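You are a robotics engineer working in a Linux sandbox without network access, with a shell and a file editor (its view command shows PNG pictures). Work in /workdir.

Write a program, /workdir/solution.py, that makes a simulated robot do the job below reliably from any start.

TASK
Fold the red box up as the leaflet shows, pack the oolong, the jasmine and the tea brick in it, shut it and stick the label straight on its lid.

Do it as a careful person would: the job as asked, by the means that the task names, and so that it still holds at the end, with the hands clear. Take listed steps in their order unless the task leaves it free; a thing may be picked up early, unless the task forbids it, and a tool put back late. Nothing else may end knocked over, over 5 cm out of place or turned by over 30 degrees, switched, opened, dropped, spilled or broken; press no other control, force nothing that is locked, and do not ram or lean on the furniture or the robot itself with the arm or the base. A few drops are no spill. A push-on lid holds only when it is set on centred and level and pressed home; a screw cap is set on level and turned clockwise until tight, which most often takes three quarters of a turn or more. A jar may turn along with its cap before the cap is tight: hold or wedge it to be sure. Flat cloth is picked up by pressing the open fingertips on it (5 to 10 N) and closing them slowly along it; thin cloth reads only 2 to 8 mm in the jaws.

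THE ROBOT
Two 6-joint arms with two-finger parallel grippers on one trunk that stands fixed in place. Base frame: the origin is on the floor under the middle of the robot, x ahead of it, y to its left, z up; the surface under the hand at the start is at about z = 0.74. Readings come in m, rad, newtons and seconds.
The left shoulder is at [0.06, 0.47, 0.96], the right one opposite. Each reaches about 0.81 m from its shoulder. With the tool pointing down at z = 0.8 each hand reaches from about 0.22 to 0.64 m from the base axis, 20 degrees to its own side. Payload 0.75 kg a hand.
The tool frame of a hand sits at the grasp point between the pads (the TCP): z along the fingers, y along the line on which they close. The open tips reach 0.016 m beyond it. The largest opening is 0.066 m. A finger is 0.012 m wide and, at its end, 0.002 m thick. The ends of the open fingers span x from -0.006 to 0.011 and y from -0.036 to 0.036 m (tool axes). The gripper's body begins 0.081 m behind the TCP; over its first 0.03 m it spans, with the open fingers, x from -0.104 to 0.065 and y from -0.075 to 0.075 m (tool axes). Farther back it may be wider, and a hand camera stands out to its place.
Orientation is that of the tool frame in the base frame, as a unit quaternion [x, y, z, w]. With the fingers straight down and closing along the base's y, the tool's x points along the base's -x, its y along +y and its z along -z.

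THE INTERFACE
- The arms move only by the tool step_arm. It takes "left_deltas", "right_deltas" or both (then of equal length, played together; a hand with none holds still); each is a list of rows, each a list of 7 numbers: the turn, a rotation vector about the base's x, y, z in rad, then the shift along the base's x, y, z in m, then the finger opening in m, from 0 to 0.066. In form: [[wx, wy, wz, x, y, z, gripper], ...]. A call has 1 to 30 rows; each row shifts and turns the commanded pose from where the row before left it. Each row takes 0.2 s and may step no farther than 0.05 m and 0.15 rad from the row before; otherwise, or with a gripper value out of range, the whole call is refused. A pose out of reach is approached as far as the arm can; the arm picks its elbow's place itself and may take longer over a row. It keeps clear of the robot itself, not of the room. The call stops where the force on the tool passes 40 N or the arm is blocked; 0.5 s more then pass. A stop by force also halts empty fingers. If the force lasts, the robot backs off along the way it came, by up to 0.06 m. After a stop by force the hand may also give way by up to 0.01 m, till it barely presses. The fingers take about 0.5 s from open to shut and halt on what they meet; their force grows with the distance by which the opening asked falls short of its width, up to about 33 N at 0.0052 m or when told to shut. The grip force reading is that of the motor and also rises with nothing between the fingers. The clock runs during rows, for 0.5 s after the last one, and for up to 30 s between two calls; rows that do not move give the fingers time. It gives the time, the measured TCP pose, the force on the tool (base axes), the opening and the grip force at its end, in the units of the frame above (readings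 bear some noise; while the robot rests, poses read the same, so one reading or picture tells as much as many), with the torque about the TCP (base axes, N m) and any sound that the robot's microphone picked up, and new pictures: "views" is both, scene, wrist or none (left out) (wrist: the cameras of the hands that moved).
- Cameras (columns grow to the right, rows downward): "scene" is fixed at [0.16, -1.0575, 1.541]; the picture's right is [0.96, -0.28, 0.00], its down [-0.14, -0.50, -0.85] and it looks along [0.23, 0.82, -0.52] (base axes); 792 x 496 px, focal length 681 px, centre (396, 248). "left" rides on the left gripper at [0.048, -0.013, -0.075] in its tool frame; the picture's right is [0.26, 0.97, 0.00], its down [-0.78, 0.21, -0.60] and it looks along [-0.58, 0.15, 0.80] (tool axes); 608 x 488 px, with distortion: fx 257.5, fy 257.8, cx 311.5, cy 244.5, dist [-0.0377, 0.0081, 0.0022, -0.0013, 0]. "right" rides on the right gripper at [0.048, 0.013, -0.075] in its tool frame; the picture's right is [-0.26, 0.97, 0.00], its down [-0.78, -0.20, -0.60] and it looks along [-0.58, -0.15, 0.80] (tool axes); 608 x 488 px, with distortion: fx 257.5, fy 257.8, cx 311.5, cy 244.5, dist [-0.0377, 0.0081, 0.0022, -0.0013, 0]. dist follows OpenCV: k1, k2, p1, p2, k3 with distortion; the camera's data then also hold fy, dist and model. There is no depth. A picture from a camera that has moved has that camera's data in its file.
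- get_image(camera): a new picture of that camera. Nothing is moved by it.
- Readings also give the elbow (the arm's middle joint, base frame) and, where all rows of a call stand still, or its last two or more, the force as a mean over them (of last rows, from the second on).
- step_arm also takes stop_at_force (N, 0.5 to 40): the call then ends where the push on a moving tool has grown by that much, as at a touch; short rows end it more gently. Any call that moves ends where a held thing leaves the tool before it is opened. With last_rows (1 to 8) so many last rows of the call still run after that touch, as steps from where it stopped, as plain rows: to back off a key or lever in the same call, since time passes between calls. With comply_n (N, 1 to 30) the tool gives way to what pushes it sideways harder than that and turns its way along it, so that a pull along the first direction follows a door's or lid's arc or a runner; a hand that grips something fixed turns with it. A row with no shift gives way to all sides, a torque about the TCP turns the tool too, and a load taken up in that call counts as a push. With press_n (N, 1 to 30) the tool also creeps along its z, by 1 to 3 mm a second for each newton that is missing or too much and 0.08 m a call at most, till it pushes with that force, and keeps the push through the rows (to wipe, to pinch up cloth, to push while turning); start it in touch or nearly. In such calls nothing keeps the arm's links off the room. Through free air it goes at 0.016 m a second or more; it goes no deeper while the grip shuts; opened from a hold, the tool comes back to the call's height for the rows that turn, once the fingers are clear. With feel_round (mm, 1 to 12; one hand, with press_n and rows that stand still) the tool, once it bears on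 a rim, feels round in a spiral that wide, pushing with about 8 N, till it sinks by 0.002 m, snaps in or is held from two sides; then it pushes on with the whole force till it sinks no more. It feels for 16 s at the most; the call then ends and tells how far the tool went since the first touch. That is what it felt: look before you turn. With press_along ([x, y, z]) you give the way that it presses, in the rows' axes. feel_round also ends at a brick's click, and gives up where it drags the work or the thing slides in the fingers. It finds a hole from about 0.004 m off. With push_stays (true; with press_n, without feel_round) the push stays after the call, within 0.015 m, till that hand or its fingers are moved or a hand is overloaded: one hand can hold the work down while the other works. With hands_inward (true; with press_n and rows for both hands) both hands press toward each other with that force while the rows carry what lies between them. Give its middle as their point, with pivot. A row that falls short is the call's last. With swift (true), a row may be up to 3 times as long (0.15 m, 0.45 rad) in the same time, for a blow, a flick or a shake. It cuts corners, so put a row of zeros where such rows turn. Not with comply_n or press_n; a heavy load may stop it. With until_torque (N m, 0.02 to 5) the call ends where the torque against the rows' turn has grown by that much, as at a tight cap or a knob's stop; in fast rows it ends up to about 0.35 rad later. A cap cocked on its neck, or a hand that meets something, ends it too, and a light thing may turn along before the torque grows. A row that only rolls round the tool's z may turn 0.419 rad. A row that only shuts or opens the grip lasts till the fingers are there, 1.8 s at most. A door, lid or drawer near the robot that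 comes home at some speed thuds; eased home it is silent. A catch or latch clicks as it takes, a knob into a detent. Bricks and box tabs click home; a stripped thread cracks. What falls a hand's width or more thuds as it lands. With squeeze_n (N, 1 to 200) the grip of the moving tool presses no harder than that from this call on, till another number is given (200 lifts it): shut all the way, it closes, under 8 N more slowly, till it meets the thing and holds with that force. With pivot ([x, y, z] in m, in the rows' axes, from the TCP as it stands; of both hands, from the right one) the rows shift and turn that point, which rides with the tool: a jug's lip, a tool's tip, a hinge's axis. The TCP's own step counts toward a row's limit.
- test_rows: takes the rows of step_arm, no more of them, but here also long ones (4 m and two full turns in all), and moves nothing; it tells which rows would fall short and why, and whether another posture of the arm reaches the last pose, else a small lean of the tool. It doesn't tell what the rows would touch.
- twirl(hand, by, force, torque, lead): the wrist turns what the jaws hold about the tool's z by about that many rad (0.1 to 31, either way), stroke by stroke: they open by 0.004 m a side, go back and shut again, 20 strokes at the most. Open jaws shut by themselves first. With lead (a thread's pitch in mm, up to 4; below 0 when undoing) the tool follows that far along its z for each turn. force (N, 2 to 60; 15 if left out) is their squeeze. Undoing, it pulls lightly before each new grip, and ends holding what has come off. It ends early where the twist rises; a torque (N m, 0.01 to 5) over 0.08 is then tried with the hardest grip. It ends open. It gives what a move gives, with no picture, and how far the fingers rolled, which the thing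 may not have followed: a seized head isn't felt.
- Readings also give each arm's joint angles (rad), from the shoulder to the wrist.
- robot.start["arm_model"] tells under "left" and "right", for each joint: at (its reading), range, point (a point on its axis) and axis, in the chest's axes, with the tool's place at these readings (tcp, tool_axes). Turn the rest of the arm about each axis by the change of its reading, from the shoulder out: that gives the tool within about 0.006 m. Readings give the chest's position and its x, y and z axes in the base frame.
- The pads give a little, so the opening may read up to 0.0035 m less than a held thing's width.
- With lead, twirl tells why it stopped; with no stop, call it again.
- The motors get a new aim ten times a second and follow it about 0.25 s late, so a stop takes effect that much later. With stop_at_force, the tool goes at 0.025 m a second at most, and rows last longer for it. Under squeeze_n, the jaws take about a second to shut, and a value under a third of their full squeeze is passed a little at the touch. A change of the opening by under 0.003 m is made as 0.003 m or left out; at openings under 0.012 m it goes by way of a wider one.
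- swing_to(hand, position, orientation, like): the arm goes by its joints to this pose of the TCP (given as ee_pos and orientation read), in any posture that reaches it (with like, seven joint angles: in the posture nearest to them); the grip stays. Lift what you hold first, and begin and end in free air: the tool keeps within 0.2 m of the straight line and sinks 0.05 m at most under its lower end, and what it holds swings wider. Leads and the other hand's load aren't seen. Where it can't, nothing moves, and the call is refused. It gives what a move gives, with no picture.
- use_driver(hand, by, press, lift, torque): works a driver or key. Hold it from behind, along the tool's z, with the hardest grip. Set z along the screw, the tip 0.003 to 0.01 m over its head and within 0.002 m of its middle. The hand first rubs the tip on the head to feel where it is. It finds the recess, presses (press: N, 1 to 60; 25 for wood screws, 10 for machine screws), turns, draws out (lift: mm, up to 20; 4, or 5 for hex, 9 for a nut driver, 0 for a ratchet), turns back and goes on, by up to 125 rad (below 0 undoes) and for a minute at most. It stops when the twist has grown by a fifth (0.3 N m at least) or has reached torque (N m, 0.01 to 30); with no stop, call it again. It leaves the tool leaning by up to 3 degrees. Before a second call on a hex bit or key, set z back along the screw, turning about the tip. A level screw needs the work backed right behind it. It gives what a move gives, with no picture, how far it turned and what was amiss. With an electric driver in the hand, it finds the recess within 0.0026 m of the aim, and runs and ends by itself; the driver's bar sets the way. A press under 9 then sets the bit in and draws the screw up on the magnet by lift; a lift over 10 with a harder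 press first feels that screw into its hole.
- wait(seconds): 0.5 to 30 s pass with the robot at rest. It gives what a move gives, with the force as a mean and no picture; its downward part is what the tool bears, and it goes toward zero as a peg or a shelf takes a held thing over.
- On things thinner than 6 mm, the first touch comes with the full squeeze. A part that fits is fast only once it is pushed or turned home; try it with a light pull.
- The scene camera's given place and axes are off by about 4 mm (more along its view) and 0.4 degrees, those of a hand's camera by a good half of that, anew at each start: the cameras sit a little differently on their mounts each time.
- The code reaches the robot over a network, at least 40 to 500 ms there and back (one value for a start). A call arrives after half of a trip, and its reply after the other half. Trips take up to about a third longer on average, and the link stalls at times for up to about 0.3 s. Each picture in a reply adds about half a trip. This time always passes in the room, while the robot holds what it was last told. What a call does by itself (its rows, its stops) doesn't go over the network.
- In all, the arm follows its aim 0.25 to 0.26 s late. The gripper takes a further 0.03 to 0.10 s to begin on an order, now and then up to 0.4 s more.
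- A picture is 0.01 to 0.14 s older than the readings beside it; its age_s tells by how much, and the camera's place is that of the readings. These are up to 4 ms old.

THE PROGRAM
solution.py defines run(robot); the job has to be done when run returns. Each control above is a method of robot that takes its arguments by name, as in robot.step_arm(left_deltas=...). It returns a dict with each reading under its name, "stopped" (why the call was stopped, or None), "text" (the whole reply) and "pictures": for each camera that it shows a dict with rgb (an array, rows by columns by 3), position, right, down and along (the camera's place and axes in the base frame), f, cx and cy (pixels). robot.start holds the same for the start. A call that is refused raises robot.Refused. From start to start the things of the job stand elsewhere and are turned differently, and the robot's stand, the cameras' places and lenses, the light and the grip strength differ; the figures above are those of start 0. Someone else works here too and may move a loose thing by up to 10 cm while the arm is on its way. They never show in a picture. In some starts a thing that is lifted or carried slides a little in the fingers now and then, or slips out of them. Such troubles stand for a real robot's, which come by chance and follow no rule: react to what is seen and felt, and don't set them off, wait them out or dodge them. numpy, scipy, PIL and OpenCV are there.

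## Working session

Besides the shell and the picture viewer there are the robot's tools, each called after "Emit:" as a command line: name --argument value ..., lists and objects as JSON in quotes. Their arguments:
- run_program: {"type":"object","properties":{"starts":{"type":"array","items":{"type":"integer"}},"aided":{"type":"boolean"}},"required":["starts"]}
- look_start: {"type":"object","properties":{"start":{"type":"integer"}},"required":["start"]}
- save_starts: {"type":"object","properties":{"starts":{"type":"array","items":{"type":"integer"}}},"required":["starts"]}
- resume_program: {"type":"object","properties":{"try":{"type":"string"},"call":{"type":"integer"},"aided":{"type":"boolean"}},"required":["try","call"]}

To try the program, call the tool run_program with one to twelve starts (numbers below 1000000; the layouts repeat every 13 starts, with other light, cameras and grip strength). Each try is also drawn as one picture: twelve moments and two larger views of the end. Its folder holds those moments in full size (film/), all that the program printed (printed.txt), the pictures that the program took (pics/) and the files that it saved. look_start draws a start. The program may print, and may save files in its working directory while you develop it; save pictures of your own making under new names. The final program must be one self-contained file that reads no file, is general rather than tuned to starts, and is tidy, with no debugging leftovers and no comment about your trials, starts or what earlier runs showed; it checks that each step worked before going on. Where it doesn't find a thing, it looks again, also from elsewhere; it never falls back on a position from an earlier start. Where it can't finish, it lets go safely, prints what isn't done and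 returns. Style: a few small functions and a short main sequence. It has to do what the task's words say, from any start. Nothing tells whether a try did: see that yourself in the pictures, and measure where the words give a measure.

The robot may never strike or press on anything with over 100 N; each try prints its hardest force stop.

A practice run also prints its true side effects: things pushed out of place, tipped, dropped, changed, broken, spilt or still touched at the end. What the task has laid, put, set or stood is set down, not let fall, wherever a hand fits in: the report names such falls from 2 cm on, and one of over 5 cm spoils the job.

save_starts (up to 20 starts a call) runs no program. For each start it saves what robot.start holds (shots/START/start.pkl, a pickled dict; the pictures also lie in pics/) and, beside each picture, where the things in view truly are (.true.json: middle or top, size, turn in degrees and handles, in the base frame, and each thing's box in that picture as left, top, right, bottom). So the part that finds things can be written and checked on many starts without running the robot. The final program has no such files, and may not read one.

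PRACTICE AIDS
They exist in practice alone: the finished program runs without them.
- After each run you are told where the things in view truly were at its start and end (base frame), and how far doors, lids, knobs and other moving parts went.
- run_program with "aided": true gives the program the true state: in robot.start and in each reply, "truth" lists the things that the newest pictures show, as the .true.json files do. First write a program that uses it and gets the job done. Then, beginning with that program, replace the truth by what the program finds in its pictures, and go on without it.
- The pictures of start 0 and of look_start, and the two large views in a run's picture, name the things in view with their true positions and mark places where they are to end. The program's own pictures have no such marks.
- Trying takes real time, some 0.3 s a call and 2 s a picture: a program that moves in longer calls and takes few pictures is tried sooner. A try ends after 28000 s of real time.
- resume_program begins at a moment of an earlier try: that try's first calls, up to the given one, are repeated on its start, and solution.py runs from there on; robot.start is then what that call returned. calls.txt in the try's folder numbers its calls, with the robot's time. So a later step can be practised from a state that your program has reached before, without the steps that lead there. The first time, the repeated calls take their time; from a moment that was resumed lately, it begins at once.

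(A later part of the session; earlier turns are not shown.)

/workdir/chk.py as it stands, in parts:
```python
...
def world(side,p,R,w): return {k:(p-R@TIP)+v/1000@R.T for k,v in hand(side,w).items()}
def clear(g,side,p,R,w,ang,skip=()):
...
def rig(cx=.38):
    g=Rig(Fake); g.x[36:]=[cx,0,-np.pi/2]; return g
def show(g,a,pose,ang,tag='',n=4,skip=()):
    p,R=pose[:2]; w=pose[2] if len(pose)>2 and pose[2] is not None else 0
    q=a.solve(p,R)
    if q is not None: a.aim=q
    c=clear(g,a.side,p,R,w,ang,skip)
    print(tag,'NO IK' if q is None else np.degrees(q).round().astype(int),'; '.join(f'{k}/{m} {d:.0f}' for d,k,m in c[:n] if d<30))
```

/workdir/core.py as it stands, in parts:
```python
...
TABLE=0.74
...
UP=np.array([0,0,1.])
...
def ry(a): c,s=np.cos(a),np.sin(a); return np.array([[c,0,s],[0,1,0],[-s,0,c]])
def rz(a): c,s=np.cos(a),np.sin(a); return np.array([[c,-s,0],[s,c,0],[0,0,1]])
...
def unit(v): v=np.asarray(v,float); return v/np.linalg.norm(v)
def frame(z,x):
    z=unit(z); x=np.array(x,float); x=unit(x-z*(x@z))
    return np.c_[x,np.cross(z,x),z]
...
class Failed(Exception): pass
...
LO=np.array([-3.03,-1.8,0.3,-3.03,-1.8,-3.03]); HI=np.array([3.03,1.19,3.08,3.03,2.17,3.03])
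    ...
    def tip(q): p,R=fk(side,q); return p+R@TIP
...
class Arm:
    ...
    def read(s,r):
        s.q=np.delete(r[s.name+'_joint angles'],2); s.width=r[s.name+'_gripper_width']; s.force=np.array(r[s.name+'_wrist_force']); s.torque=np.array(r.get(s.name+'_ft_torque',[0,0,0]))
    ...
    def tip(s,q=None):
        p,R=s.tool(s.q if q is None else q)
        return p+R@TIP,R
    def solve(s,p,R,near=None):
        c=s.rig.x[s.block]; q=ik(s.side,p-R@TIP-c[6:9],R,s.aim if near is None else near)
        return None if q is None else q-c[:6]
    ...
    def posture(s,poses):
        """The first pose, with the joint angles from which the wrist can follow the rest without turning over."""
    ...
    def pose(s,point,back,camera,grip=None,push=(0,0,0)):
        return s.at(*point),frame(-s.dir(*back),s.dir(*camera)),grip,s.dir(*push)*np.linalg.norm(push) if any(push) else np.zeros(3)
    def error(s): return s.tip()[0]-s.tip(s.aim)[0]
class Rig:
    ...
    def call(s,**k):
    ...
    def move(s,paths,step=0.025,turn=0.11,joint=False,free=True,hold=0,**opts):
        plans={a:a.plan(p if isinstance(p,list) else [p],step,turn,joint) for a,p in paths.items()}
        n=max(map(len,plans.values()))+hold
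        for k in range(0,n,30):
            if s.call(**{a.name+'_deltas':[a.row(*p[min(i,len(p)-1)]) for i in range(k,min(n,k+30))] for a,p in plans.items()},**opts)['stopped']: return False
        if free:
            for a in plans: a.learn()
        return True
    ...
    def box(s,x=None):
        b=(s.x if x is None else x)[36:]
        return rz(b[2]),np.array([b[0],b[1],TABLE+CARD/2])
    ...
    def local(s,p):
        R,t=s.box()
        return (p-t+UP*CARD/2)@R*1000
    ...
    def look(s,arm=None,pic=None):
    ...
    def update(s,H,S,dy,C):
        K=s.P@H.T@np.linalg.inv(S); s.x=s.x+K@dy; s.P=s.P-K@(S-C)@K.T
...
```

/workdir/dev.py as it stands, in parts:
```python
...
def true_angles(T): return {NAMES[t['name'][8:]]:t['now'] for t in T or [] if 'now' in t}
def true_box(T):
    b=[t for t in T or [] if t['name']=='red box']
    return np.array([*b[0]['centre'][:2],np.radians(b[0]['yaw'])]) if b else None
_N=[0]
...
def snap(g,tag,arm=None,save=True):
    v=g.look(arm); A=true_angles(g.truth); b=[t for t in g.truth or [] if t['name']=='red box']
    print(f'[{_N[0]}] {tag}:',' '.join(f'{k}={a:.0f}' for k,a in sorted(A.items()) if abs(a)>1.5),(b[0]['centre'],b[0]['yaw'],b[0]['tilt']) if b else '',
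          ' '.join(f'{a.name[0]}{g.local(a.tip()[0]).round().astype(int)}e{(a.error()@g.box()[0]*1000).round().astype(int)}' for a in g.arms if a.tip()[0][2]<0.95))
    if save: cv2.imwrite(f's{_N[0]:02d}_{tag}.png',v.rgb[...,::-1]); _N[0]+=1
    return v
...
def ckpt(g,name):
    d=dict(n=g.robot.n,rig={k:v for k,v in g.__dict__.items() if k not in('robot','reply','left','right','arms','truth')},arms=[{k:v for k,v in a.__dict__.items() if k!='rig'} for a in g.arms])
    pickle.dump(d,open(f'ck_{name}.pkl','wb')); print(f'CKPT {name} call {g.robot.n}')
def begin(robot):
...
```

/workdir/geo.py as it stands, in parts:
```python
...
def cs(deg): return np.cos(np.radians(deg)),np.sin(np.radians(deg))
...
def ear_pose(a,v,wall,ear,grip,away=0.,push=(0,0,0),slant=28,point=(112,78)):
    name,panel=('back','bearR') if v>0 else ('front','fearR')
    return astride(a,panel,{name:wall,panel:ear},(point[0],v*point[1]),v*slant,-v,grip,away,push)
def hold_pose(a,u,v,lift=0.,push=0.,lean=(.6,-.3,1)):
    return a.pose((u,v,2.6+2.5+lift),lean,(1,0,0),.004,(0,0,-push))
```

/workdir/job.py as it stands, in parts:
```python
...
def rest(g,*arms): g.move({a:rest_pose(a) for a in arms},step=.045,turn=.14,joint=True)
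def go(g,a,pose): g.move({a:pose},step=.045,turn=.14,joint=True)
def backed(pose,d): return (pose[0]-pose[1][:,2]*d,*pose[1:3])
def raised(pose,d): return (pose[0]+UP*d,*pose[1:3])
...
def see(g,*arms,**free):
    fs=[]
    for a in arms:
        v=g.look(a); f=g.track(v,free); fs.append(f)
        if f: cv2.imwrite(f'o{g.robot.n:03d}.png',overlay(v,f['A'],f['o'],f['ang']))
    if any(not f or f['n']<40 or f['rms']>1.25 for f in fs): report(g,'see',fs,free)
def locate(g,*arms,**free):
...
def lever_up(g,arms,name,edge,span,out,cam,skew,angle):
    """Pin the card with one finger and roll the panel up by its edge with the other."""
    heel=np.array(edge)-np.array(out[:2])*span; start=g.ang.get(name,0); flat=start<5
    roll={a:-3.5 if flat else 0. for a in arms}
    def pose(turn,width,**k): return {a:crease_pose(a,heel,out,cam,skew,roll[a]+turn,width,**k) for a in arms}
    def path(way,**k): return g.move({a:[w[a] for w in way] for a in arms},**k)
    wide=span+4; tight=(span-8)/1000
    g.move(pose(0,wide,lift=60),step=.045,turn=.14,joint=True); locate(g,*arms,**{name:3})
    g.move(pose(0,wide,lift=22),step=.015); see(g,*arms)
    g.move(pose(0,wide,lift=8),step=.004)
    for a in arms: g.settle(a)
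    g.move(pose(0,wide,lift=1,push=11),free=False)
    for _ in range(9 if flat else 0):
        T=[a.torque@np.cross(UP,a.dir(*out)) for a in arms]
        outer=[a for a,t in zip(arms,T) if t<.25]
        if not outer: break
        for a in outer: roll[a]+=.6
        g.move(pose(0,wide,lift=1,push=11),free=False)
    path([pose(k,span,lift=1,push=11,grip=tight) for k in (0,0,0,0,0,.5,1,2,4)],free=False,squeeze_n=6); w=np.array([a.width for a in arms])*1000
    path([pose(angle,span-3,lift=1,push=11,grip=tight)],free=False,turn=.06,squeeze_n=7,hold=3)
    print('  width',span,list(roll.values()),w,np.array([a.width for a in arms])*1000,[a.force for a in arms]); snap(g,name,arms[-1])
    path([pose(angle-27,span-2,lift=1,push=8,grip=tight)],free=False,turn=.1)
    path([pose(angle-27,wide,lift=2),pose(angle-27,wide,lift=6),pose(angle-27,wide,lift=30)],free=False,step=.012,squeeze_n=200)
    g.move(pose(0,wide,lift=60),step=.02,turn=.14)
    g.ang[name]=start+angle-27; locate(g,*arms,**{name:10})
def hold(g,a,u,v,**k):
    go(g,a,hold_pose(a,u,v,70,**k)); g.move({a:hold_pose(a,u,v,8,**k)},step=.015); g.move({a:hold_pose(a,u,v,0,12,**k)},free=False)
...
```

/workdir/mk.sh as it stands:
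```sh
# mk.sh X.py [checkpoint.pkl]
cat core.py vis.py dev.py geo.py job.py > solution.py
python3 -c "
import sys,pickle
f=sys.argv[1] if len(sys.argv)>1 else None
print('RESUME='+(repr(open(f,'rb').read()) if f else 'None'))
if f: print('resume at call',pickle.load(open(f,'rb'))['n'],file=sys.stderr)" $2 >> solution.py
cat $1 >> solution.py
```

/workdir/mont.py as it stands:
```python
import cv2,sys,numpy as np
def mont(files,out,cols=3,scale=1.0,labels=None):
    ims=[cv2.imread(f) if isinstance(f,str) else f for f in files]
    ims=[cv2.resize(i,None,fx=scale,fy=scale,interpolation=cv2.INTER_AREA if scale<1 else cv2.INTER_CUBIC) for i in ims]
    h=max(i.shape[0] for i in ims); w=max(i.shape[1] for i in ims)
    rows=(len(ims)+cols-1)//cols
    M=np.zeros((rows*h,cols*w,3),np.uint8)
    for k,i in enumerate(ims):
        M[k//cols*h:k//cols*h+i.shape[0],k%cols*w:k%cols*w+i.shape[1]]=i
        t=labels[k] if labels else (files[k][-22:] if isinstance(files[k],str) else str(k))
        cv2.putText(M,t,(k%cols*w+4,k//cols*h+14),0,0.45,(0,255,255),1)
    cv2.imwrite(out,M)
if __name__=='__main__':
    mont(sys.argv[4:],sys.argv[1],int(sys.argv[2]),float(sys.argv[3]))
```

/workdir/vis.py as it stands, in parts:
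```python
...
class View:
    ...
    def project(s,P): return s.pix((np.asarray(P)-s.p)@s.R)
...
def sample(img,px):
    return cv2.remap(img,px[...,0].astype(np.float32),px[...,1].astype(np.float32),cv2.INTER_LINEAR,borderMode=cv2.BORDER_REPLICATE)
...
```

Emit:
resume_program --try "013_start7" --call 46 --aided true

```text
start 7: the program ran to its end; ended at 139 s after 28 calls; force stops 1, the hardest at 40 N; side effects: gift box is still touched; picture: runs/024_start7/film.png
truly, at the start (base frame, m): red box middle [0.358, -0.025, 0.741], turned -88.0 degrees; oolong middle [0.382, 0.275, 0.758], turned -54.0 degrees; red box inside top [0.362, -0.025, 0.743], turned -88.0 degrees; jasmine middle [0.301, 0.354, 0.758], turned 36.0 degrees; tea brick middle [0.54, 0.345, 0.751], turned 130.0 degrees; label middle [0.579, -0.317, 0.815], turned -82.0 degrees; red box front wall middle [0.281, -0.029, 0.741], turned to 0.0 degrees (shut 90.0, open 0.0); red box right outer wall middle [0.363, -0.144, 0.741], turned to -0.0 degrees (shut 90.0, open 0.0); red box right front ear middle [0.287, -0.141, 0.741], turned to -0.0 degrees (shut 90.0, open 0.0); red box back wall middle [0.435, -0.022, 0.741], turned to -0.0 degrees (shut 90.0, open 0.0); red box right wall top middle [0.364, -0.173, 0.741], turned to -0.0 degrees (shut 90.0, open 0.0); red box right back ear middle [0.438, -0.134, 0.741], turned to 0.0 degrees (shut 90.0, open 0.0); red box right inner wall middle [0.365, -0.201, 0.741], turned to 0.0 degrees (shut 90.0, open 0.0); red box left outer wall middle [0.353, 0.094, 0.741], turned to -0.0 degrees (shut 90.0, open 0.0); red box left front ear middle [0.278, 0.084, 0.741], turned to -0.0 degrees (shut 90.0, open 0.0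); red box lid middle [0.51, -0.019, 0.741], turned to -0.0 degrees (shut 90.0, open 0.0)
truly, at the end (base frame, m): red box middle [0.392, -0.036, 0.741], turned -84.0 degrees; oolong middle [0.382, 0.275, 0.758], turned -54.0 degrees; red box inside top [0.396, -0.036, 0.743], turned -84.0 degrees; jasmine middle [0.301, 0.354, 0.758], turned 36.0 degrees; tea brick middle [0.54, 0.345, 0.751], turned 130.0 degrees; label middle [0.579, -0.317, 0.815], turned -82.0 degrees; red box back wall middle [0.468, -0.028, 0.742], turned to 0.0 degrees (shut 90.0, open 0.0); red box front wall middle [0.315, -0.044, 0.742], turned to 0.4 degrees (shut 90.0, open 0.0); red box right outer wall middle [0.404, -0.154, 0.742], turned to 0.1 degrees (shut 90.0, open 0.0); red box right back ear middle [0.478, -0.14, 0.742], turned to 0.4 degrees (shut 90.0, open 0.0); red box right front ear middle [0.328, -0.155, 0.742], turned to 0.3 degrees (shut 90.0, open 0.0); red box left outer wall middle [0.379, 0.082, 0.742], turned to 0.1 degrees (shut 90.0, open 0.0); red box right wall top middle [0.407, -0.183, 0.742], turned to 0.3 degrees (shut 90.0, open 0.0); red box left back ear middle [0.455, 0.083, 0.742], turned to 0.4 degrees (shut 90.0, open 0.0); red box lid middle [0.543, -0.02, 0.742], turned to -0.0 degrees (shut 90.0, open 0.0); red box left front ear middle [0.305, 0.068, 0.742], turned to 0.5 degrees (shut 90.0, open 0.0)
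truly, parts that move: red box front wall turns from 90 (shut) to 0 (open) degrees: 0 at the start, 0 to 0.4 on the way, 0.4 at the end; red box right outer wall turns from 90 (shut) to 0 (open) degrees: -0 at the start, -0 to 0.7 on the way, 0.1 at the end; red box right front ear turns from 90 (shut) to 0 (open) degrees: -0 at the start, -0 to 0.4 on the way, 0.3 at the end; red box back wall turns from 90 (shut) to 0 (open) degrees: -0 at the start, -0 to -0 on the way, 0 at the end; red box right wall top turns from 90 (shut) to 0 (open) degrees: -0 at the start, -0 to 0.3 on the way, 0.3 at the end; red box right back ear turns from 90 (shut) to 0 (open) degrees: 0 at the start, 0 to 0.4 on the way, 0.4 at the end; red box right inner wall turns from 90 (shut) to 0 (open) degrees: 0 at the start, 0 to 18.2 on the way, 18.1 at the end; red box left outer wall turns from 90 (shut) to 0 (open) degrees: -0 at the start, -0 to 1 on the way, 0.1 at the end
two [361. -27.] -89.0 model [361.7 -28.2] -88.60528758215187 [(array([-2.2,  1.1,  2.2]), array([ 3.3, -4.1, 16. ])), (array([-1.1, -0.9,  2.7]), array([ 1.8,  0.3, 17.7]))]
STOPPED stopped in row 5 (left hand): the force on the tool passed its limit at 40 N (the readings are from after the stop); the commanded pose is now the measured one
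(0.04, 0, 0) [396. -28.] -89.0 model [401.7 -28.2] -88.60528758215187 [(array([0., 0., 0.]), array([-1. ,  2.1,  5.1])), (array([0., 0., 0.]), array([3. , 1.2, 5.4]))]
(0, 0.04, 0) [397. -19.] -89.0 model [401.7  11.8] -88.60528758215187 [(array([-3.2,  2.7,  2.4]), array([ 7.5, -7.7, -2.8])), (array([-0. , -3.2,  3.4]), array([-6. , -7.2,  4.5]))]
(0, 0, 0.4) [403. -18.] -82.0 model [401.7  11.8] -65.68697577691894 [(array([0.3, 5.3, 2.4]), array([ 5.5, -6.2, -4.1])), (array([-0.4, -2.2,  2.6]), array([-11.4,  -6.3,   5.4]))]
(0, 0, -0.4) [386. -21.] -85.0 model [401.7  11.8] -88.60528758215186 [(array([0.1, 1.3, 3.2]), array([-6.6,  6.1,  3.3])), (array([ 2.2, -3.6,  2.5]), array([ 9.3,  6.3, -2.5]))]
(-0.04, -0.04, 0) [357. -48.] -86.0 model [361.7 -28.2] -88.60528758215186 [(array([-1.3,  1.9,  2.7]), array([-3. ,  6.1,  4.3])), (array([-1.4, -0.7,  2.9]), array([ 7.9,  8.1, -2.4]))]
off [357. -48.] -86.0 model [361.7 -28.2] -88.60528758215186 []
one [357. -48.] -86.0 model [357. -48.] -86.0 [(array([-1.1, -0.8,  2.6]), array([-1.3, -3.3, 20.5]))]
(0.04, 0, 0) [386. -42.] -85.0 model [397. -48.] -86.0 [(array([-7.7,  4.4,  2.8]), array([-13. ,  -8.7,  15.6]))]
(0, 0, 0.5) [392. -37.] -84.0 model [397. -48.] -57.352110243458846 [(array([ 3.8, -3.5,  3. ]), array([5.2, 3.3, 5.4]))]
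(0, 0, -0.5) [392. -36.] -84.0 model [397. -48.] -86.0 [(array([ 3.9, -3.9,  3. ]), array([-0.7, -5.4, 15.7]))]
```

```bash
cd /workdir; cat > e.py <<'E'
def run(robot):
    g=begin(robot); L,R=g.arms
    def tr(tag):
        g.look(L); b=true_box(g.truth)
        if b is None: g.look(); b=true_box(g.truth)
        print(tag,b[:2]*1000,np.degrees(b[2]),'model',g.x[36:38]*1000,np.degrees(g.x[38]).round(),*[(a.error()*1000,a.force) for a in g.arms]); return b
    def two(lift,push=0): return {a:hold_pose(a,120,0,lift,push,lean=(.45,-.2,1)) for a in g.arms}
    g.move(two(60),joint=True,step=.04); g.move(two(6),step=.015); tr('over')
    pr=dict(free=False,press_n=3,press_along=[0,0,-1])
    g.move(two(2),hold=4,**pr); tr('two'); print(g.reply['text'][:400])
    for d in ((.04,0,0),(0,.04,0),(0,0,.5),(0,0,-.5),(-.04,-.04,0)):
        b=g.x[36:].copy(); way=[]
        for f in np.linspace(.2,1,5): g.x[36:]=b+f*np.array(d); way.append(two(2))
        g.move({a:[w[a] for w in way] for a in g.arms},step=.008,**pr); tr(d)
    g.move(two(60),free=False); tr('off'); print(g.reply['text'][:200])
E
sh mk.sh e.py runs/013_start7/ck_sides.pkl
```

```text
resume at call 46
```

Emit:
resume_program --try "013_start7" --call 46 --aided true

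```text
start 7: the program ran to its end; ended at 123 s after 17 calls; force stops 0; side effects: none; picture: runs/025_start7/film.png
truly, at the start (base frame, m): red box middle [0.358, -0.025, 0.741], turned -88.0 degrees; oolong middle [0.382, 0.275, 0.758], turned -54.0 degrees; red box inside top [0.362, -0.025, 0.743], turned -88.0 degrees; jasmine middle [0.301, 0.354, 0.758], turned 36.0 degrees; tea brick middle [0.54, 0.345, 0.751], turned 130.0 degrees; label middle [0.579, -0.317, 0.815], turned -82.0 degrees; red box front wall middle [0.281, -0.029, 0.741], turned to 0.0 degrees (shut 90.0, open 0.0); red box right outer wall middle [0.363, -0.144, 0.741], turned to -0.0 degrees (shut 90.0, open 0.0); red box right front ear middle [0.287, -0.141, 0.741], turned to -0.0 degrees (shut 90.0, open 0.0); red box back wall middle [0.435, -0.022, 0.741], turned to -0.0 degrees (shut 90.0, open 0.0); red box right wall top middle [0.364, -0.173, 0.741], turned to -0.0 degrees (shut 90.0, open 0.0); red box right back ear middle [0.438, -0.134, 0.741], turned to 0.0 degrees (shut 90.0, open 0.0); red box right inner wall middle [0.365, -0.201, 0.741], turned to 0.0 degrees (shut 90.0, open 0.0); red box left outer wall middle [0.353, 0.094, 0.741], turned to -0.0 degrees (shut 90.0, open 0.0); red box left front ear middle [0.278, 0.084, 0.741], turned to -0.0 degrees (shut 90.0, open 0.0); red box lid middle [0.51, -0.019, 0.741], turned to -0.0 degrees (shut 90.0, open 0.0)
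truly, at the end (base frame, m): red box middle [0.359, -0.03, 0.742], turned -91.0 degrees; oolong middle [0.382, 0.275, 0.758], turned -54.0 degrees; red box inside top [0.363, -0.03, 0.743], turned -91.0 degrees; jasmine middle [0.301, 0.354, 0.758], turned 36.0 degrees; tea brick middle [0.54, 0.345, 0.751], turned 130.0 degrees; label middle [0.579, -0.317, 0.815], turned -82.0 degrees; red box right outer wall middle [0.358, -0.149, 0.742], turned to -0.0 degrees (shut 90.0, open 0.0); red box right wall top middle [0.357, -0.177, 0.742], turned to 1.1 degrees (shut 90.0, open 0.0); red box left outer wall middle [0.361, 0.089, 0.742], turned to -0.0 degrees (shut 90.0, open 0.0); red box left wall top middle [0.361, 0.118, 0.742], turned to 0.4 degrees (shut 90.0, open 0.0); red box right inner wall middle [0.357, -0.204, 0.75], turned to 18.2 degrees (shut 90.0, open 0.0); red box left inner wall middle [0.362, 0.145, 0.749], turned to 17.5 degrees (shut 90.0, open 0.0); red box right back ear middle [0.433, -0.143, 0.742], turned to 0.1 degrees (shut 90.0, open 0.0); red box left front ear middle [0.285, 0.084, 0.742], turned to 0.2 degrees (shut 90.0, open 0.0); red box right front ear middle [0.282, -0.141, 0.742], turned to 0.1 degrees (shut 90.0, open 0.0); red box left back ear middle [0.436, 0.081, 0.742], turned to 0.1 degrees (shut 90.0, open 0.0)
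truly, parts that move: red box front wall turns from 90 (shut) to 0 (open) degrees: 0 at the start, 0 to 0 on the way, 0 at the end; red box right outer wall turns from 90 (shut) to 0 (open) degrees: -0 at the start, -0.1 to -0 on the way, -0 at the end; red box right front ear turns from 90 (shut) to 0 (open) degrees: -0 at the start, -0 to 0.1 on the way, 0.1 at the end; red box back wall turns from 90 (shut) to 0 (open) degrees: -0 at the start, -0 to -0 on the way, -0 at the end; red box right wall top turns from 90 (shut) to 0 (open) degrees: -0 at the start, -0 to 1.1 on the way, 1.1 at the end; red box right back ear turns from 90 (shut) to 0 (open) degrees: 0 at the start, 0 to 0.1 on the way, 0.1 at the end; red box right inner wall turns from 90 (shut) to 0 (open) degrees: 0 at the start, 0 to 18.2 on the way, 18.2 at the end; red box left outer wall turns from 90 (shut) to 0 (open) degrees: -0 at the start, -0 to -0 on the way, -0 at the end
over [361. -28.] -89.0 model [361.7 -28.2] -89.0 (array([-2. , -0.6, -0.1]), array([ 0.7, -1. ,  4.3])) (array([-2.4,  0. ,  0.7]), array([-2.3, -1.6,  4.1]))
two [361. -27.] -89.0 model [361.7 -28.2] -89.0 (array([-0.2, -1.1, -0. ]), array([-4.1,  2.5,  7.5])) (array([-1. , -0. ,  0.2]), array([-6. , -2.9,  8.3]))
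t: 105.1
left_ee_pos: [0.3619, 0.0927, 0.765]
left_orientation: [0.675, 0.699, -0.089, 0.219]
left_wrist_force: [-4.1, 2.5, 7.5]
left_mean force: [-4.27, 4.04, 9.38]
left_ft_torque: [0.06, 0.14, 0.03]
left_gripper_width: 0.0048
left_finger_force: 0.5
left_joint angles: [0.836, 0.571, 0.0, 1.915, 0.628, 0.246, -1.279]
left_elbow: [0.202, 0.312, 1.18]
right_ee_pos: [0.3626, -0.1498, 0.7621]
right_or
(0.04, 0, 0) [396. -27.] -89.0 model [401.7 -28.2] -89.0 (array([ 0.5, -0.4, -0.4]), array([-7.2,  5.8,  5.6])) (array([ 0.8, -1.2,  0.5]), array([-7.8, -4.1,  7.1]))
(0, 0.04, 0) [400.   2.] -89.0 model [401.7  11.8] -89.0 (array([ 3.8, -6.5, -0.9]), array([ 3. , -6.5,  8. ])) (array([ 5.5, -5.2,  0.9]), array([-6. , -8. ,  7.2]))
(0, 0, 0.5) [398.   2.] -69.0 model [401.7  11.8] -60.0 (array([12.3,  0.7,  0.3]), array([ 2.7,  6.1, 10.6])) (array([ 0.7, -2.4, -0. ]), array([-11.3,  -7.5,   6.9]))
(0, 0, -0.5) [397.   6.] -88.0 model [401.7  11.8] -89.0 (array([ 0.2, -0.5, -0. ]), array([-8.8,  3.3,  7.1])) (array([15.4,  0.6,  1. ]), array([10.9,  4.6,  5.7]))
(-0.04, -0.04, 0) [363. -26.] -90.0 model [361.7 -28.2] -89.0 (array([8.1, 0.6, 0.8]), array([-4.5,  9.1,  9. ])) (array([11.9,  4.9,  1.2]), array([8.5, 6.1, 6.7]))
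off [359. -30.] -91.0 model [361.7 -28.2] -89.0 (array([ -0.9,   1.9, -11.7]), array([ 1.3, -1.2, -5.5])) (array([  0.7,  -5.1, -17.9]), array([ 0.8,  1.5, -6.1]))
t: 122.5
left_ee_pos: [0.3601, 0.096, 0.8108]
left_orientation: [0.679, 0.697, -0.09, 0.21]
left_wrist_force: [1.3, -1.2, -5.5]
left_ft_torque: [0.06, -0.07, 0.0]
left_gripper_width: 0.0047
left_finge
```

```bash
cd /workdir
cat >> chk.py <<'E'
from scipy.spatial import cKDTree
def gap(A,B):
    W=[world(s,p[0],p[1],p[2] or 0) for s,p in ((1,A),(-1,B))]
    return cKDTree(np.vstack(list(W[0].values()))).query(np.vstack(list(W[1].values())))[0].min()*1000
def att(az,tilt,roll):
    """back and camera directions: lean by tilt toward azimuth az (own frame); roll 0 = camera on the low side"""
    M=rz(np.radians(az))@ry(np.radians(tilt))@rz(np.radians(roll)); return M[:,2],M[:,0]
def margin(g,a,pose,ang,skip=(),other=None,fing=8):
    q=a.solve(*pose[:2])
    if q is None: return -50
    m=min((np.degrees(q[2])-45),np.degrees(min((q-LO)[[1,4]].min(),(HI-q)[[1,2,4]].min()))*2)
    c=clear(g,a.side,pose[0],pose[1],pose[2] or 0,ang)
    m=min(m,min(d+(fing if k[0]=='f' else 0) for d,k,n in c if not(k[0]=='f' and n in skip)))
    if other is not None: m=min(m,gap(other,pose) if a.side<0 else gap(pose,other))
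    return m
def optimise(fun,x0,sd,n=250,seed=0):
    r=np.random.default_rng(seed); x=np.array(x0,float); b=fun(x); sd=np.array(sd,float)
    for k in range(n):
        y=x+sd*r.normal(size=len(x))*(1-.85*k/n)*(r.random(len(x))<.6); c=fun(y)
        if c>b: x,b=y,c
    return b,x.round()
E
cat >> geo.py <<'E'
def ear_point(v,ear,clear=5.5,r=33,z=18):
    c,s=cs(ear)
    return (90+r*c+clear*s,v*(54-r*s+clear*c),z)
E
cat > t.py <<'E'
exec(open('chk.py').read()); exec(open('geo.py').read())
import sys
from multiprocessing import Pool
g=rig(.40); a=g.right
o={'innerR':18,'innerL':18,'back':82,'front':82,'fearL':82,'bearL':82}
H=g.left.pose((30,-5,5),*att(-15,32,0),.004)
def job(arg):
    v,roll=arg; pn='bearR' if v>0 else 'fearR'
    def fun(x):
        return min(margin(g,a,a.pose(ear_point(v,e),*att(*(x[:3]+(x[3:]-x[:3])*(e+20)/163)),.0),{**o,'fearR':82,'bearR':82,pn:max(e,0)},(pn,'table'),H) for e in (-20,30,85,143))
    return v,roll,optimise(fun,[0,45,roll,-20*v,42,roll],[15,6,20]*2,120)
print(margin(g,g.left,H,o,('table',)))
with Pool(4) as p:
    for r in p.map(job,[(v,r) for v in (1,-1) for r in (-90,0,90,180)]): print(r)
E
nproc; time python3 t.py
```

```text
2
4.386620788401734
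(1, -90, (np.float64(14.587925849494965), array([ -34.,   46., -115.,  -29.,   44.,  -86.])))
(1, 0, (np.float64(14.887472575740986), array([-33.,  40.,  36., -42.,  43.,  -2.])))
(1, 90, (np.float64(18.461688986653048), array([-13.,  44., 133., -14.,  44.,  87.])))
(1, 180, (np.float64(14.728840453497952), array([ 10.,  50., 123., -49.,  37., 160.])))
(-1, -90, (np.float64(16.550616540735177), array([-21.,  46., -73.,  -9.,  44., -97.])))
(-1, 0, (np.float64(15.952736506825236), array([-55.,  41.,  42.,   2.,  23.,  14.])))
(-1, 90, (np.float64(22.176912887144084), array([-63.,  36.,  83.,   8.,  34.,  88.])))
(-1, 180, (np.float64(17.206770533669367), array([-73.,  36., 266.,   1.,  38., 178.])))
real	1m1.047s
user	2m0.150s
sys	0m0.122s
```

```bash
cd /workdir; cat > t.py <<'E'
exec(open('chk.py').read()); exec(open('geo.py').read())
g=rig(.40); a=g.right; L=g.left
o={'innerR':18,'innerL':18,'back':82,'front':82,'fearL':82,'bearL':82}
for roll in (0,90,180,-90):
    print('holder',roll,optimise(lambda x:min(margin(g,L,L.pose((x[3],x[4],5),*att(*x[:3]),.004),{**o,**k},('table',),a.pose(ear_point(1,143),*att(-14,44,90),0)) for k in ({},{'fearL':0,'bearL':0})),[-10,25,roll,20,0],[15,6,20,10,8],100))
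for v,f in ((1,lambda e:(-14,44,105)),(-1,lambda e:(-14,38,90))):
    pn='bearR' if v>0 else 'fearR'
    for e in (-20,30,85,143): show(g,a,a.pose(ear_point(v,e),*att(*f(e)),.0),{**o,'fearR':82,'bearR':82,pn:max(e,0)},f'{v} {e}')
E
python3 t.py
```

```text
holder 0 (np.float64(18.364704402406183), array([-64.,  28., -21.,  18.,  -8.]))
holder 90 (np.float64(21.903330305357358), array([ 10.,  13.,  47.,  -2., -18.]))
holder 180 (np.float64(26.583275458281005), array([-41.,  16., 128.,  20.,  -8.]))
holder -90 (np.float64(18.382226694174946), array([ -44.,   20., -138.,   20.,   -3.]))
1 -20 [ 29  40 102  83  31 136] f+/bearR -1; f-/bearR -1; rail/wingR 9; f+/table 20
1 30 [ 31  38 108  90  30 129] f+/bearR -1; f-/bearR -1; f+/table 20; f+/innerR 22
1 85 [ 35  37 110  95  27 127] f-/bearR 6; f+/bearR 11; f-/fearR 13; f+/fearR 19
1 143 [ 38  40 103  91  25 135] f-/bearR 4; cam/wingR 4; f+/bearR 6; f+/fearR 14
-1 -20 [ 44  28 127 111  21 132] f-/fearR 4; f+/fearR 7; f+/table 23; f-/table 28
-1 30 [ 40  29 122 100  22 140] f-/fearR -1; f+/fearR 3; f+/table 23; f+/innerR 25
-1 85 [ 41  33 115  90  21 151] f-/fearR 5; f+/fearR 10; f-/bearR 21; f-/front 22
-1 143 [ 45  34 111  87  18 157] f-/fearR -1; f+/fearR 0; f+/front 4; f-/front 6
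```

```bash
cd /workdir; python3 - <<'E'
s=open('geo.py').read()
s=s[:s.index('def hold_pose')]+'''def att(az,tilt,roll):
    """A hand's back and camera directions: it leans by tilt toward az; at roll 0 the camera is on its low side."""
    M=rz(np.radians(az))@ry(np.radians(tilt))@rz(np.radians(roll))
    return M[:,2],M[:,0]
def hold_pose(a,u,v,lean,lift=0.,push=0.):
    return a.pose((u,v,5+lift),*att(*lean),.004,(0,0,-push))
def ear_point(v,ear,clear=5.5,r=33,z=18):
    c,s=cs(ear)
    return (90+r*c+clear*s,v*(54-r*s+clear*c),z)
'''
open('geo.py','w').write(s)
s=open('chk.py').read(); i=s.index('def att'); j=s.index('def margin'); open('chk.py','w').write(s[:i]+s[j:])
s=open('job.py').read()
s=s[:s.index('def hold(')]
s=s.replace("pose(angle-27,","pose(angle/2,").replace("start+angle-27","start+angle/2-3").replace("; snap(g,name,arms[-1])","")
s+='''def over(g,a,pose,then=()):
    """Bring the hand above a pose, in a posture from which it can go on to the given ones."""
    p=a.posture([pose,*then]); go(g,a,(p[0]+UP*.05,*p[1:]))
def hold(g,a,u,v,lean):
    go(g,a,hold_pose(a,u,v,lean,80)); g.move({a:hold_pose(a,u,v,lean,8)},step=.015); g.move({a:hold_pose(a,u,v,lean,0,11)},free=False)
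def let_go(g,a):
    p,R=a.tip(a.aim); g.move({a:[(p+UP*.002,R),(p+UP*.08,R)]},free=False,step=.02)
def truth(g,tag,*cams):
    A={}; b=None
    for c in cams or g.arms:
        v=g.look(c); A.update(true_angles(g.truth)); b=([(t['centre'],t['yaw'],t['tilt']) for t in g.truth if t['name']=='red box'] or [b])[0]
        cv2.imwrite(f's{_N[0]:02d}_{tag}.png',v.rgb[...,::-1]); _N[0]+=1
    print(f'[{_N[0]-1}]',tag,*[f'{k}={x:.0f}' for k,x in sorted(A.items()) if abs(x)>1.5],b,*[f'{a.name[0]}{g.local(a.tip()[0]).round().astype(int)}e{(a.error()@g.box()[0]*1000).round().astype(int)}' for a in g.arms if a.tip()[0][2]<0.86]); return A
OVER=((56,12),(75,5),(90,0),(105,-8),(120,-18),(133,-26),(146,-30))
def fold_wall(g,a,v,helper):
    name,ear=('back','bearR') if v>0 else ('front','fearR')
    def low(*k,**o): return ear_pose(a,v,*k,slant=18,**o)
    def high(*k,**o): return ear_pose(a,v,*k,slant=40,point=(110,76),**o)
    hold(g,helper,-20,18*v,(-27,34,27))
    over(g,a,low(0,44,.044,50),[low(w,40,0) for w in (0,30,64)]); g.move({a:low(0,44,.044,50)}); see(g,a,**{ear:4})
    g.move({a:low(0,44,.044,20)},step=.012); see(g,a,**{ear:4})
    g.move({a:low(0,44,.044,2)},step=.008)
    g.move({a:low(0,44,0)},free=False,hold=2,squeeze_n=200); print('  width',a.width)
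    g.move({a:[low(w,44-w/8,0) for w in (16,32,48,64,48,34)]},free=False,turn=.08)
    g.move({a:low(34,38,.036)},free=False,hold=1); g.move({a:low(34,38,.036,50)},step=.015)
    g.ang[name]=28; g.ang[ear]=21
    g.move({a:raised(low(34,38,.036,50),.05)})
    over(g,a,high(56,12,.05,50),[high(*w,0) for w in OVER]); g.move({a:high(56,12,.05,50)}); locate(g,a,**{name:8,ear:5})
    g.move({a:high(56,12,.05)},step=.012); g.move({a:high(56,12,0)},free=False,hold=2,squeeze_n=200); print('  width',a.width)
    let_go(g,helper); rest(g,helper)
    g.move({a:[high(*w,0,push=(0,0,-4)) for w in OVER[1:]]},free=False,turn=.09); truth(g,'over',helper)
    g.move({a:[high(*w,0) for w in OVER[:1:-1]]+[high(86,0,0)]},free=False,turn=.12)
    g.move({a:high(86,0,.03)},free=False,hold=1); g.move({a:high(86,0,.03,60)},step=.015)
    g.ang[name]=82; g.ang[ear]=-5; rest(g,a); locate(g,*g.arms,**{name:8,ear:6})
def finger(a,xy,z,push=(0,0,0)):
    return np.array([*xy[:2],TABLE+z]),frame([.15,-.45*a.side,-1],[0,a.side,0]),.004,np.array(push,float)
def drag(g,points,goal):
    """Press a fingertip of each hand on the card and move it to goal."""
    b0=g.x[36:].copy(); pivot=np.array([0,.04,0]); d=np.array(goal)-b0
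    def spot(p,f):
        c0,c1=(np.r_[b[:2],0]+rz(b[2])@pivot for b in (b0,goal))
        return c0+f*(c1-c0)+rz(b0[2]+f*d[2])@(np.r_[p,0]/1000-pivot)
    press=dict(free=False,press_n=3,press_along=[0,0,-1])
    g.move({a:finger(a,spot(p,0),.07) for a,p in points.items()},joint=True,step=.045,turn=.14)
    g.move({a:finger(a,spot(p,0),.011) for a,p in points.items()},step=.015)
    g.move({a:finger(a,spot(p,0),.007) for a,p in points.items()},hold=3,**press)
    n=int(max(np.linalg.norm(spot(p,1)-spot(p,0)) for p in points.values())/.012)+1
    def pull(p,f): return 2*unit(spot(p,f)-spot(p,f-.02))
    g.move({a:[finger(a,spot(p,f),.007,pull(p,f)) for f in np.arange(1,n+1)/n] for a,p in points.items()},step=.02,**press)
    print('  lag',*[a.error()*1000 for a in points])
    g.move({a:finger(a,a.tip()[0],.04) for a in points},free=False,step=.012)
    g.call(**{a.name+'_deltas':[[0,0,0,0,0,.01,.004]]*3 for a in points},stop_at_force=.5); print(g.reply['stopped'])
    g.x[36:]=goal; g.move({a:raised(a.tip(),.05) for a in points}); print('  err',*[a.error()*1000 for a in points])
    rest(g,*g.arms); locate(g,*g.arms)
def fold_ear(g,a,v):
    name=('bear' if v>0 else 'fear')+a.name[0].upper()
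    def pose(e,lift=0,**k):
        f=np.clip(e/143,0,1); lean=(-13-12*f,45,125-35*f) if v>0 else (-40+45*f,38,88)
        return a.pose(np.add(ear_point(v,e,**k),[0,0,lift]),*att(*lean),0.)
    start=backed(pose(-12,clear=12),.05); arc=[pose(e) for e in (0,20,40,60,80,100,120,135,146)]
    over(g,a,start,arc); g.move({a:start}); see(g,a)
    g.move({a:pose(-12,clear=12)},step=.012)
    g.move({a:arc},free=False,step=.008,hold=1); truth(g,name,a)
    g.move({a:[pose(120),pose(100),pose(80),pose(70),backed(pose(70),.06)]},free=False,step=.015); g.ang[name]=82; truth(g,name,a)
'''
open('job.py','w').write(s)
E
cat > e.py <<'E'
def run(robot):
    g=begin(robot); L,R=g.arms
    fold_wall(g,R,1,L); ckpt(g,'back')
    drag(g,{L:(-120,-10),R:(120,-10)},[.41,-.02,-np.pi/2]); ckpt(g,'moved')
    lever_up(g,[R],'fearR',(138.5,-71),56,(1,0,0),(0,-1,0),20,42)
    fold_wall(g,R,-1,L); ckpt(g,'front')
    for a,b in ((R,L),(L,R)):
        hold(g,b,20,-8,(-40,16,128))
        for v in (1,-1): fold_ear(g,a,v)
        let_go(g,b); rest(g,L,R); locate(g,L,R,back=5,front=5); ckpt(g,'ears'+a.name)
E
sh mk.sh e.py runs/020_start7/ck_ear.pkl
```

```text
resume at call 66
```

Emit:
resume_program --try "020_start7" --call 66 --aided true

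```text
start 7: the program ran to its end; ended at 388 s after 138 calls; force stops 0; side effects: none; picture: runs/026_start7/film.png
truly, at the start (base frame, m): red box middle [0.358, -0.025, 0.741], turned -88.0 degrees; oolong middle [0.382, 0.275, 0.758], turned -54.0 degrees; red box inside top [0.362, -0.025, 0.743], turned -88.0 degrees; jasmine middle [0.301, 0.354, 0.758], turned 36.0 degrees; tea brick middle [0.54, 0.345, 0.751], turned 130.0 degrees; label middle [0.579, -0.317, 0.815], turned -82.0 degrees; red box front wall middle [0.281, -0.029, 0.741], turned to 0.0 degrees (shut 90.0, open 0.0); red box right outer wall middle [0.363, -0.144, 0.741], turned to -0.0 degrees (shut 90.0, open 0.0); red box right front ear middle [0.287, -0.141, 0.741], turned to -0.0 degrees (shut 90.0, open 0.0); red box back wall middle [0.435, -0.022, 0.741], turned to -0.0 degrees (shut 90.0, open 0.0); red box right wall top middle [0.364, -0.173, 0.741], turned to -0.0 degrees (shut 90.0, open 0.0); red box right back ear middle [0.438, -0.134, 0.741], turned to 0.0 degrees (shut 90.0, open 0.0); red box right inner wall middle [0.365, -0.201, 0.741], turned to 0.0 degrees (shut 90.0, open 0.0); red box left outer wall middle [0.353, 0.094, 0.741], turned to -0.0 degrees (shut 90.0, open 0.0); red box left front ear middle [0.278, 0.084, 0.741], turned to -0.0 degrees (shut 90.0, open 0.0); red box lid middle [0.51, -0.019, 0.741], turned to -0.0 degrees (shut 90.0, open 0.0)
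truly, at the end (base frame, m): red box middle [0.386, -0.045, 0.741], turned -83.0 degrees; oolong middle [0.382, 0.275, 0.758], turned -54.0 degrees; red box inside top [0.39, -0.045, 0.743], turned -83.0 degrees; jasmine middle [0.301, 0.354, 0.758], turned 36.0 degrees; tea brick middle [0.54, 0.345, 0.751], turned 130.0 degrees; label middle [0.644, -0.363, 0.818], turned 177.0 degrees; red box left lid wing middle [0.47, 0.066, 0.833], turned to 0.2 degrees (shut 90.0, open 0.0); red box left inner wall middle [0.365, 0.128, 0.749], turned to 17.4 degrees (shut 90.0, open 0.0); red box left wall top middle [0.368, 0.102, 0.742], turned to 0.2 degrees (shut 90.0, open 0.0); red box left back ear middle [0.435, 0.074, 0.763], turned to -1.4 degrees (shut 90.0, open 0.0); red box left outer wall middle [0.372, 0.073, 0.742], turned to 0.0 degrees (shut 90.0, open 0.0); red box left front ear middle [0.298, 0.057, 0.742], turned to 0.3 degrees (shut 90.0, open 0.0); red box right lid wing middle [0.494, -0.133, 0.833], turned to 0.2 degrees (shut 90.0, open 0.0); red box right inner wall middle [0.407, -0.218, 0.75], turned to 18.1 degrees (shut 90.0, open 0.0); red box tuck flap middle [0.513, -0.03, 0.896], turned to -0.0 degrees (shut 90.0, open 0.0); red box right front ear middle [0.325, -0.166, 0.742], turned to 1.1 degrees (shut 90.0, open 0.0)
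truly, parts that move: red box front wall turns from 90 (shut) to 0 (open) degrees: 0 at the start, 0 to 1.5 on the way, 1 at the end; red box right outer wall turns from 90 (shut) to 0 (open) degrees: -0 at the start, -0 to 0.7 on the way, 0.2 at the end; red box right front ear turns from 90 (shut) to 0 (open) degrees: -0 at the start, -0 to 1.6 on the way, 1.1 at the end; red box back wall turns from 90 (shut) to 0 (open) degrees: -0 at the start, -0 to 140.6 on the way, 63.6 at the end; red box right wall top turns from 90 (shut) to 0 (open) degrees: -0 at the start, -0 to 0.3 on the way, 0.3 at the end; red box right back ear turns from 90 (shut) to 0 (open) degrees: 0 at the start, -28.6 to 43.6 on the way, 0.5 at the end; red box right inner wall turns from 90 (shut) to 0 (open) degrees: 0 at the start, 0 to 18.2 on the way, 18.1 at the end; red box left outer wall turns from 90 (shut) to 0 (open) degrees: -0 at the start, -0 to 0.5 on the way, 0 at the end
  width 0.0018
   locate 0.94 [(161, 0.6)] back=22/23 bearR=23/22 [-2.7  0.2  3.6]
  width 0.0019
[0] over back=141 bearR=-29 innerR=18 ([0.351, -0.022, 0.743], -87.0, 1) r[110  38  23]e[ 3  2 -1]
   locate 0.91 [(247, 0.7), (208, 0.9)] back=71/nan bearR=0/nan [ 1.8 -0.8  4.5]
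CKPT back call 95
  lag [ 9.6  6.  -0.1] [ 6.6 -3.6  0.1]
STOPPED stopped in row 1 (left hand): the force on the tool changed by as much as was asked; the commanded pose now lies on the row's line, as far along as the tool got
stopped in row 1 (left hand): the force on the tool changed by as much as was asked; the commanded pose now lies on the row's line, as far along as the tool got
  err [ 3.3 -1.   5. ] [ 2.7 -0.8  1.3]
   locate 0.89 [(165, 1.2), (144, 1.3)] [0.3 0.1 3.3]
CKPT moved call 105
   locate 0.94 [(100, 1.2)] fearR=0/nan [1.2 0.  5. ]
  width 56 [1.9000000000000004] [47.] [47.] [array([-4.6, -9.3,  0. ])]
   locate 0.93 [(90, 1.3)] fearR=18/nan [ 1.3 -0.2  1.6]
  width 0.0
   locate 0.00 [None] front=28/1 fearR=21/1 [ 2.1 -1.3 -0. ]
  width 0.0
[1] over back=66 innerL=17 innerR=18 ([0.397, -0.018, 0.741], -87.0, 0) r[94 -8 96]e[-13  29  72]
   locate 0.81 [(144, 1.2), (45, 1.5)] front=88/nan fearR=-4/nan [ 3.8 -0.9 17.8]
CKPT front call 158
   see [(25, 1.1)] [ 3.8  0.1 17.8]
[2] bearR back=66 ([0.397, -0.019, 0.741], -87.0, 0) l[-22 -14   6]e[-2 -6  1]
[3] bearR back=66 ([0.397, -0.019, 0.741], -87.0, 0) l[-22 -14   6]e[-2 -6  1]
   see [(33, 1.2)] [ 3.8  0.1 17.6]
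[4] fearR back=66 ([0.397, -0.019, 0.741], -87.0, 0) l[-22 -14   6]e[-2 -6  1]
[5] fearR back=66 ([0.397, -0.019, 0.741], -87.0, 0) l[-22 -14   6]e[-2 -6  1]
   locate 0.84 [(204, 0.7), (144, 0.9)] back=65/66 front=88/1 [ 0.9 -0.4  3.9]
CKPT earsright call 181
   see [(25, 1.2)] [ 0.9 -0.4  3.9]
[6] bearL back=66 innerL=17 ([0.398, -0.019, 0.741], -87.0, 0) l[-110   48   73]e[-44  17  55] r[ 25 -90 106]e[  5 -82 101]
[7] bearL back=66 innerL=17 ([0.398, -0.019, 0.741], -87.0, 0) r[ 25 -90 106]e[  5 -82 101]
[8] fearL back=64 bearL=-2 innerL=17 ([0.386, -0.045, 0.742], -83.0, 0) l[-100   59   39]e[-34  90  21] r[ 25 -90 106]e[  5 -82 101]
[9] fearL back=64 innerL=17 ([0.386, -0.045, 0.741], -83.0, 0) l[-186   57   85]e[-44  93  19] r[ 25 -90 106]e[  5 -82 101]
   locate 0.71 [(13, 1.5), (50, 1.3)] back=64/nan front=84/nan [ -25.5   -4.2 -140.7]
CKPT earsleft call 204
```

```bash
cd /workdir; d=runs/026_start7; ls $d/film; sed -n '1,3p;96,160p' $d/calls.txt | cut -c1-170 | awk 'NR<4 || /stop|short|block|refus|reach/' | head -30; python3 mont.py v/a.png 3 0.5 $d/film/0[3-9]*.png $d/film/1[01]*.png
```

```text
00_126s.png
01_142s.png
02_161s.png
03_173s.png
04_193s.png
05_217s.png
06_243s.png
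07_271s.png
08_304s.png
09_322s.png
10_363s.png
11_388s.png
1 4.2 s step_arm
2 4.5 s get_image
3 4.9 s get_image
```

View /workdir/v/a.png

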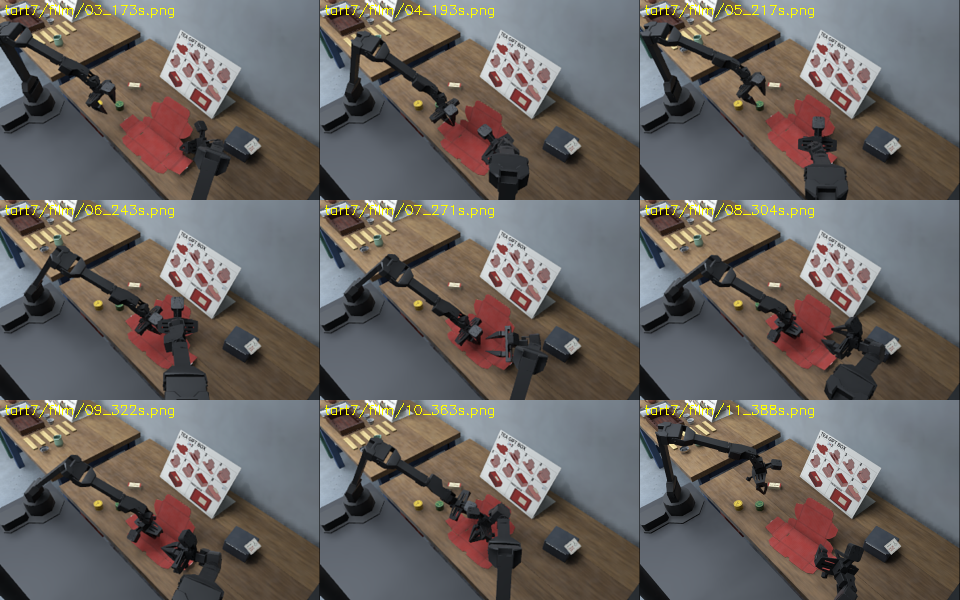

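```bash
cd /workdir; cat > an7.py <<'E'
import pickle,json,glob,numpy as np,cv2
exec(open('core.py').read()); exec(open('vis.py').read())
ims=[]
for k in range(13):
    T={}
    for f in glob.glob(f'shots/{k}/pics/*.true.json'):
        d=json.load(open(f)); 
        for t in (d['things'] if isinstance(d,dict) else d): T[t['name']]=t
    if k==0: print(T['label'],T['oolong'])
    print(k,*[f"{n[:3]} {np.round(np.array(T[n].get('centre',T[n].get('middle')))[:2]*1000).astype(int)} {T[n].get('yaw',0):.0f}" for n in ('label','oolong','jasmine','tea brick') if n in T])
    st=pickle.load(open(f'shots/{k}/start.pkl','rb')); v=View(st['pictures']['scene'])
    X,Y=np.meshgrid(np.arange(.95,.1,-.003),np.arange(.5,-.55,-.003),indexing='ij')
    im=sample(v.rgb,v.project(np.stack([X,Y,X*0+.74],-1)))[...,::-1].copy()
    for x in np.arange(.2,.91,.1): cv2.line(im,(0,int((.95-x)/.003)),(12,int((.95-x)/.003)),(255,255,0))
    for x in np.arange(.2,.91,.1):
        for y in np.arange(-.5,.5,.1): cv2.circle(im,(int((.5-y)/.003),int((.95-x)/.003)),1,(255,255,0) if abs(y)>.01 and abs(x-.6)>.01 else (0,255,255),-1)
    ims.append(im)
from mont import mont
mont(ims[:12],'v/a.png',4,1.)
E
python3 an7.py
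```

```text
{'name': 'label', 'centre': [0.614, -0.353, 0.815], 'size': [0.074, 0.046, 0.0], 'yaw': -59.0, 'tilt': 0, 'foot_top_z': [0.815, 0.816]} {'name': 'oolong', 'centre': [0.426, 0.23, 0.758], 'size': [0.046, 0.046, 0.036], 'yaw': -20.0, 'tilt': 0, 'foot_top_z': [0.74, 0.776], 'box': [322, 170, 353, 205]}
0 lab [ 614 -353] -59 ool [426 230] -20 jas [458 330] -70 tea [560 278] -103
1 lab [ 410 -326] -105 ool [570 262] 23 jas [295 227] -103 tea [479 314] -87
2 lab [ 549 -314] -105 ool [266 235] 122 jas [618 382] 112 tea [508 286] 75
3 lab [ 460 -384] -61 ool [264 317] 71 jas [382 312] 47 tea [524 263] 8
4 lab [ 486 -348] -104 ool [645 185] -96 jas [603 337] -38 tea [442 259] 72
5 lab [ 411 -364] -83 ool [499 287] -98 jas [470 379] -46 tea [354 270] 40
6 lab [ 545 -382] -57 ool [626 215] -151 jas [415 274] -95 tea [704 207] -73
7 lab [ 579 -317] -82 ool [382 275] -54 jas [301 354] 36 tea [540 345] 130
8 lab [ 375 -329] -101 ool [508 218] 58 jas [321 251] -99 tea [600 332] -95
9 lab [ 458 -344] -102 ool [596 235] 51 jas [428 216] -179 tea [387 296] -46
10 lab [ 469 -386] -66 ool [376 299] -39 jas [383 223] -168 tea [476 272] -153
11 lab [ 585 -353] -51 ool [306 324] 20 jas [475 331] 146 tea [558 226] -18
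12 lab [ 432 -377] -62 ool [260 246] -57 jas [515 357] -169 tea [478 233] 32
```

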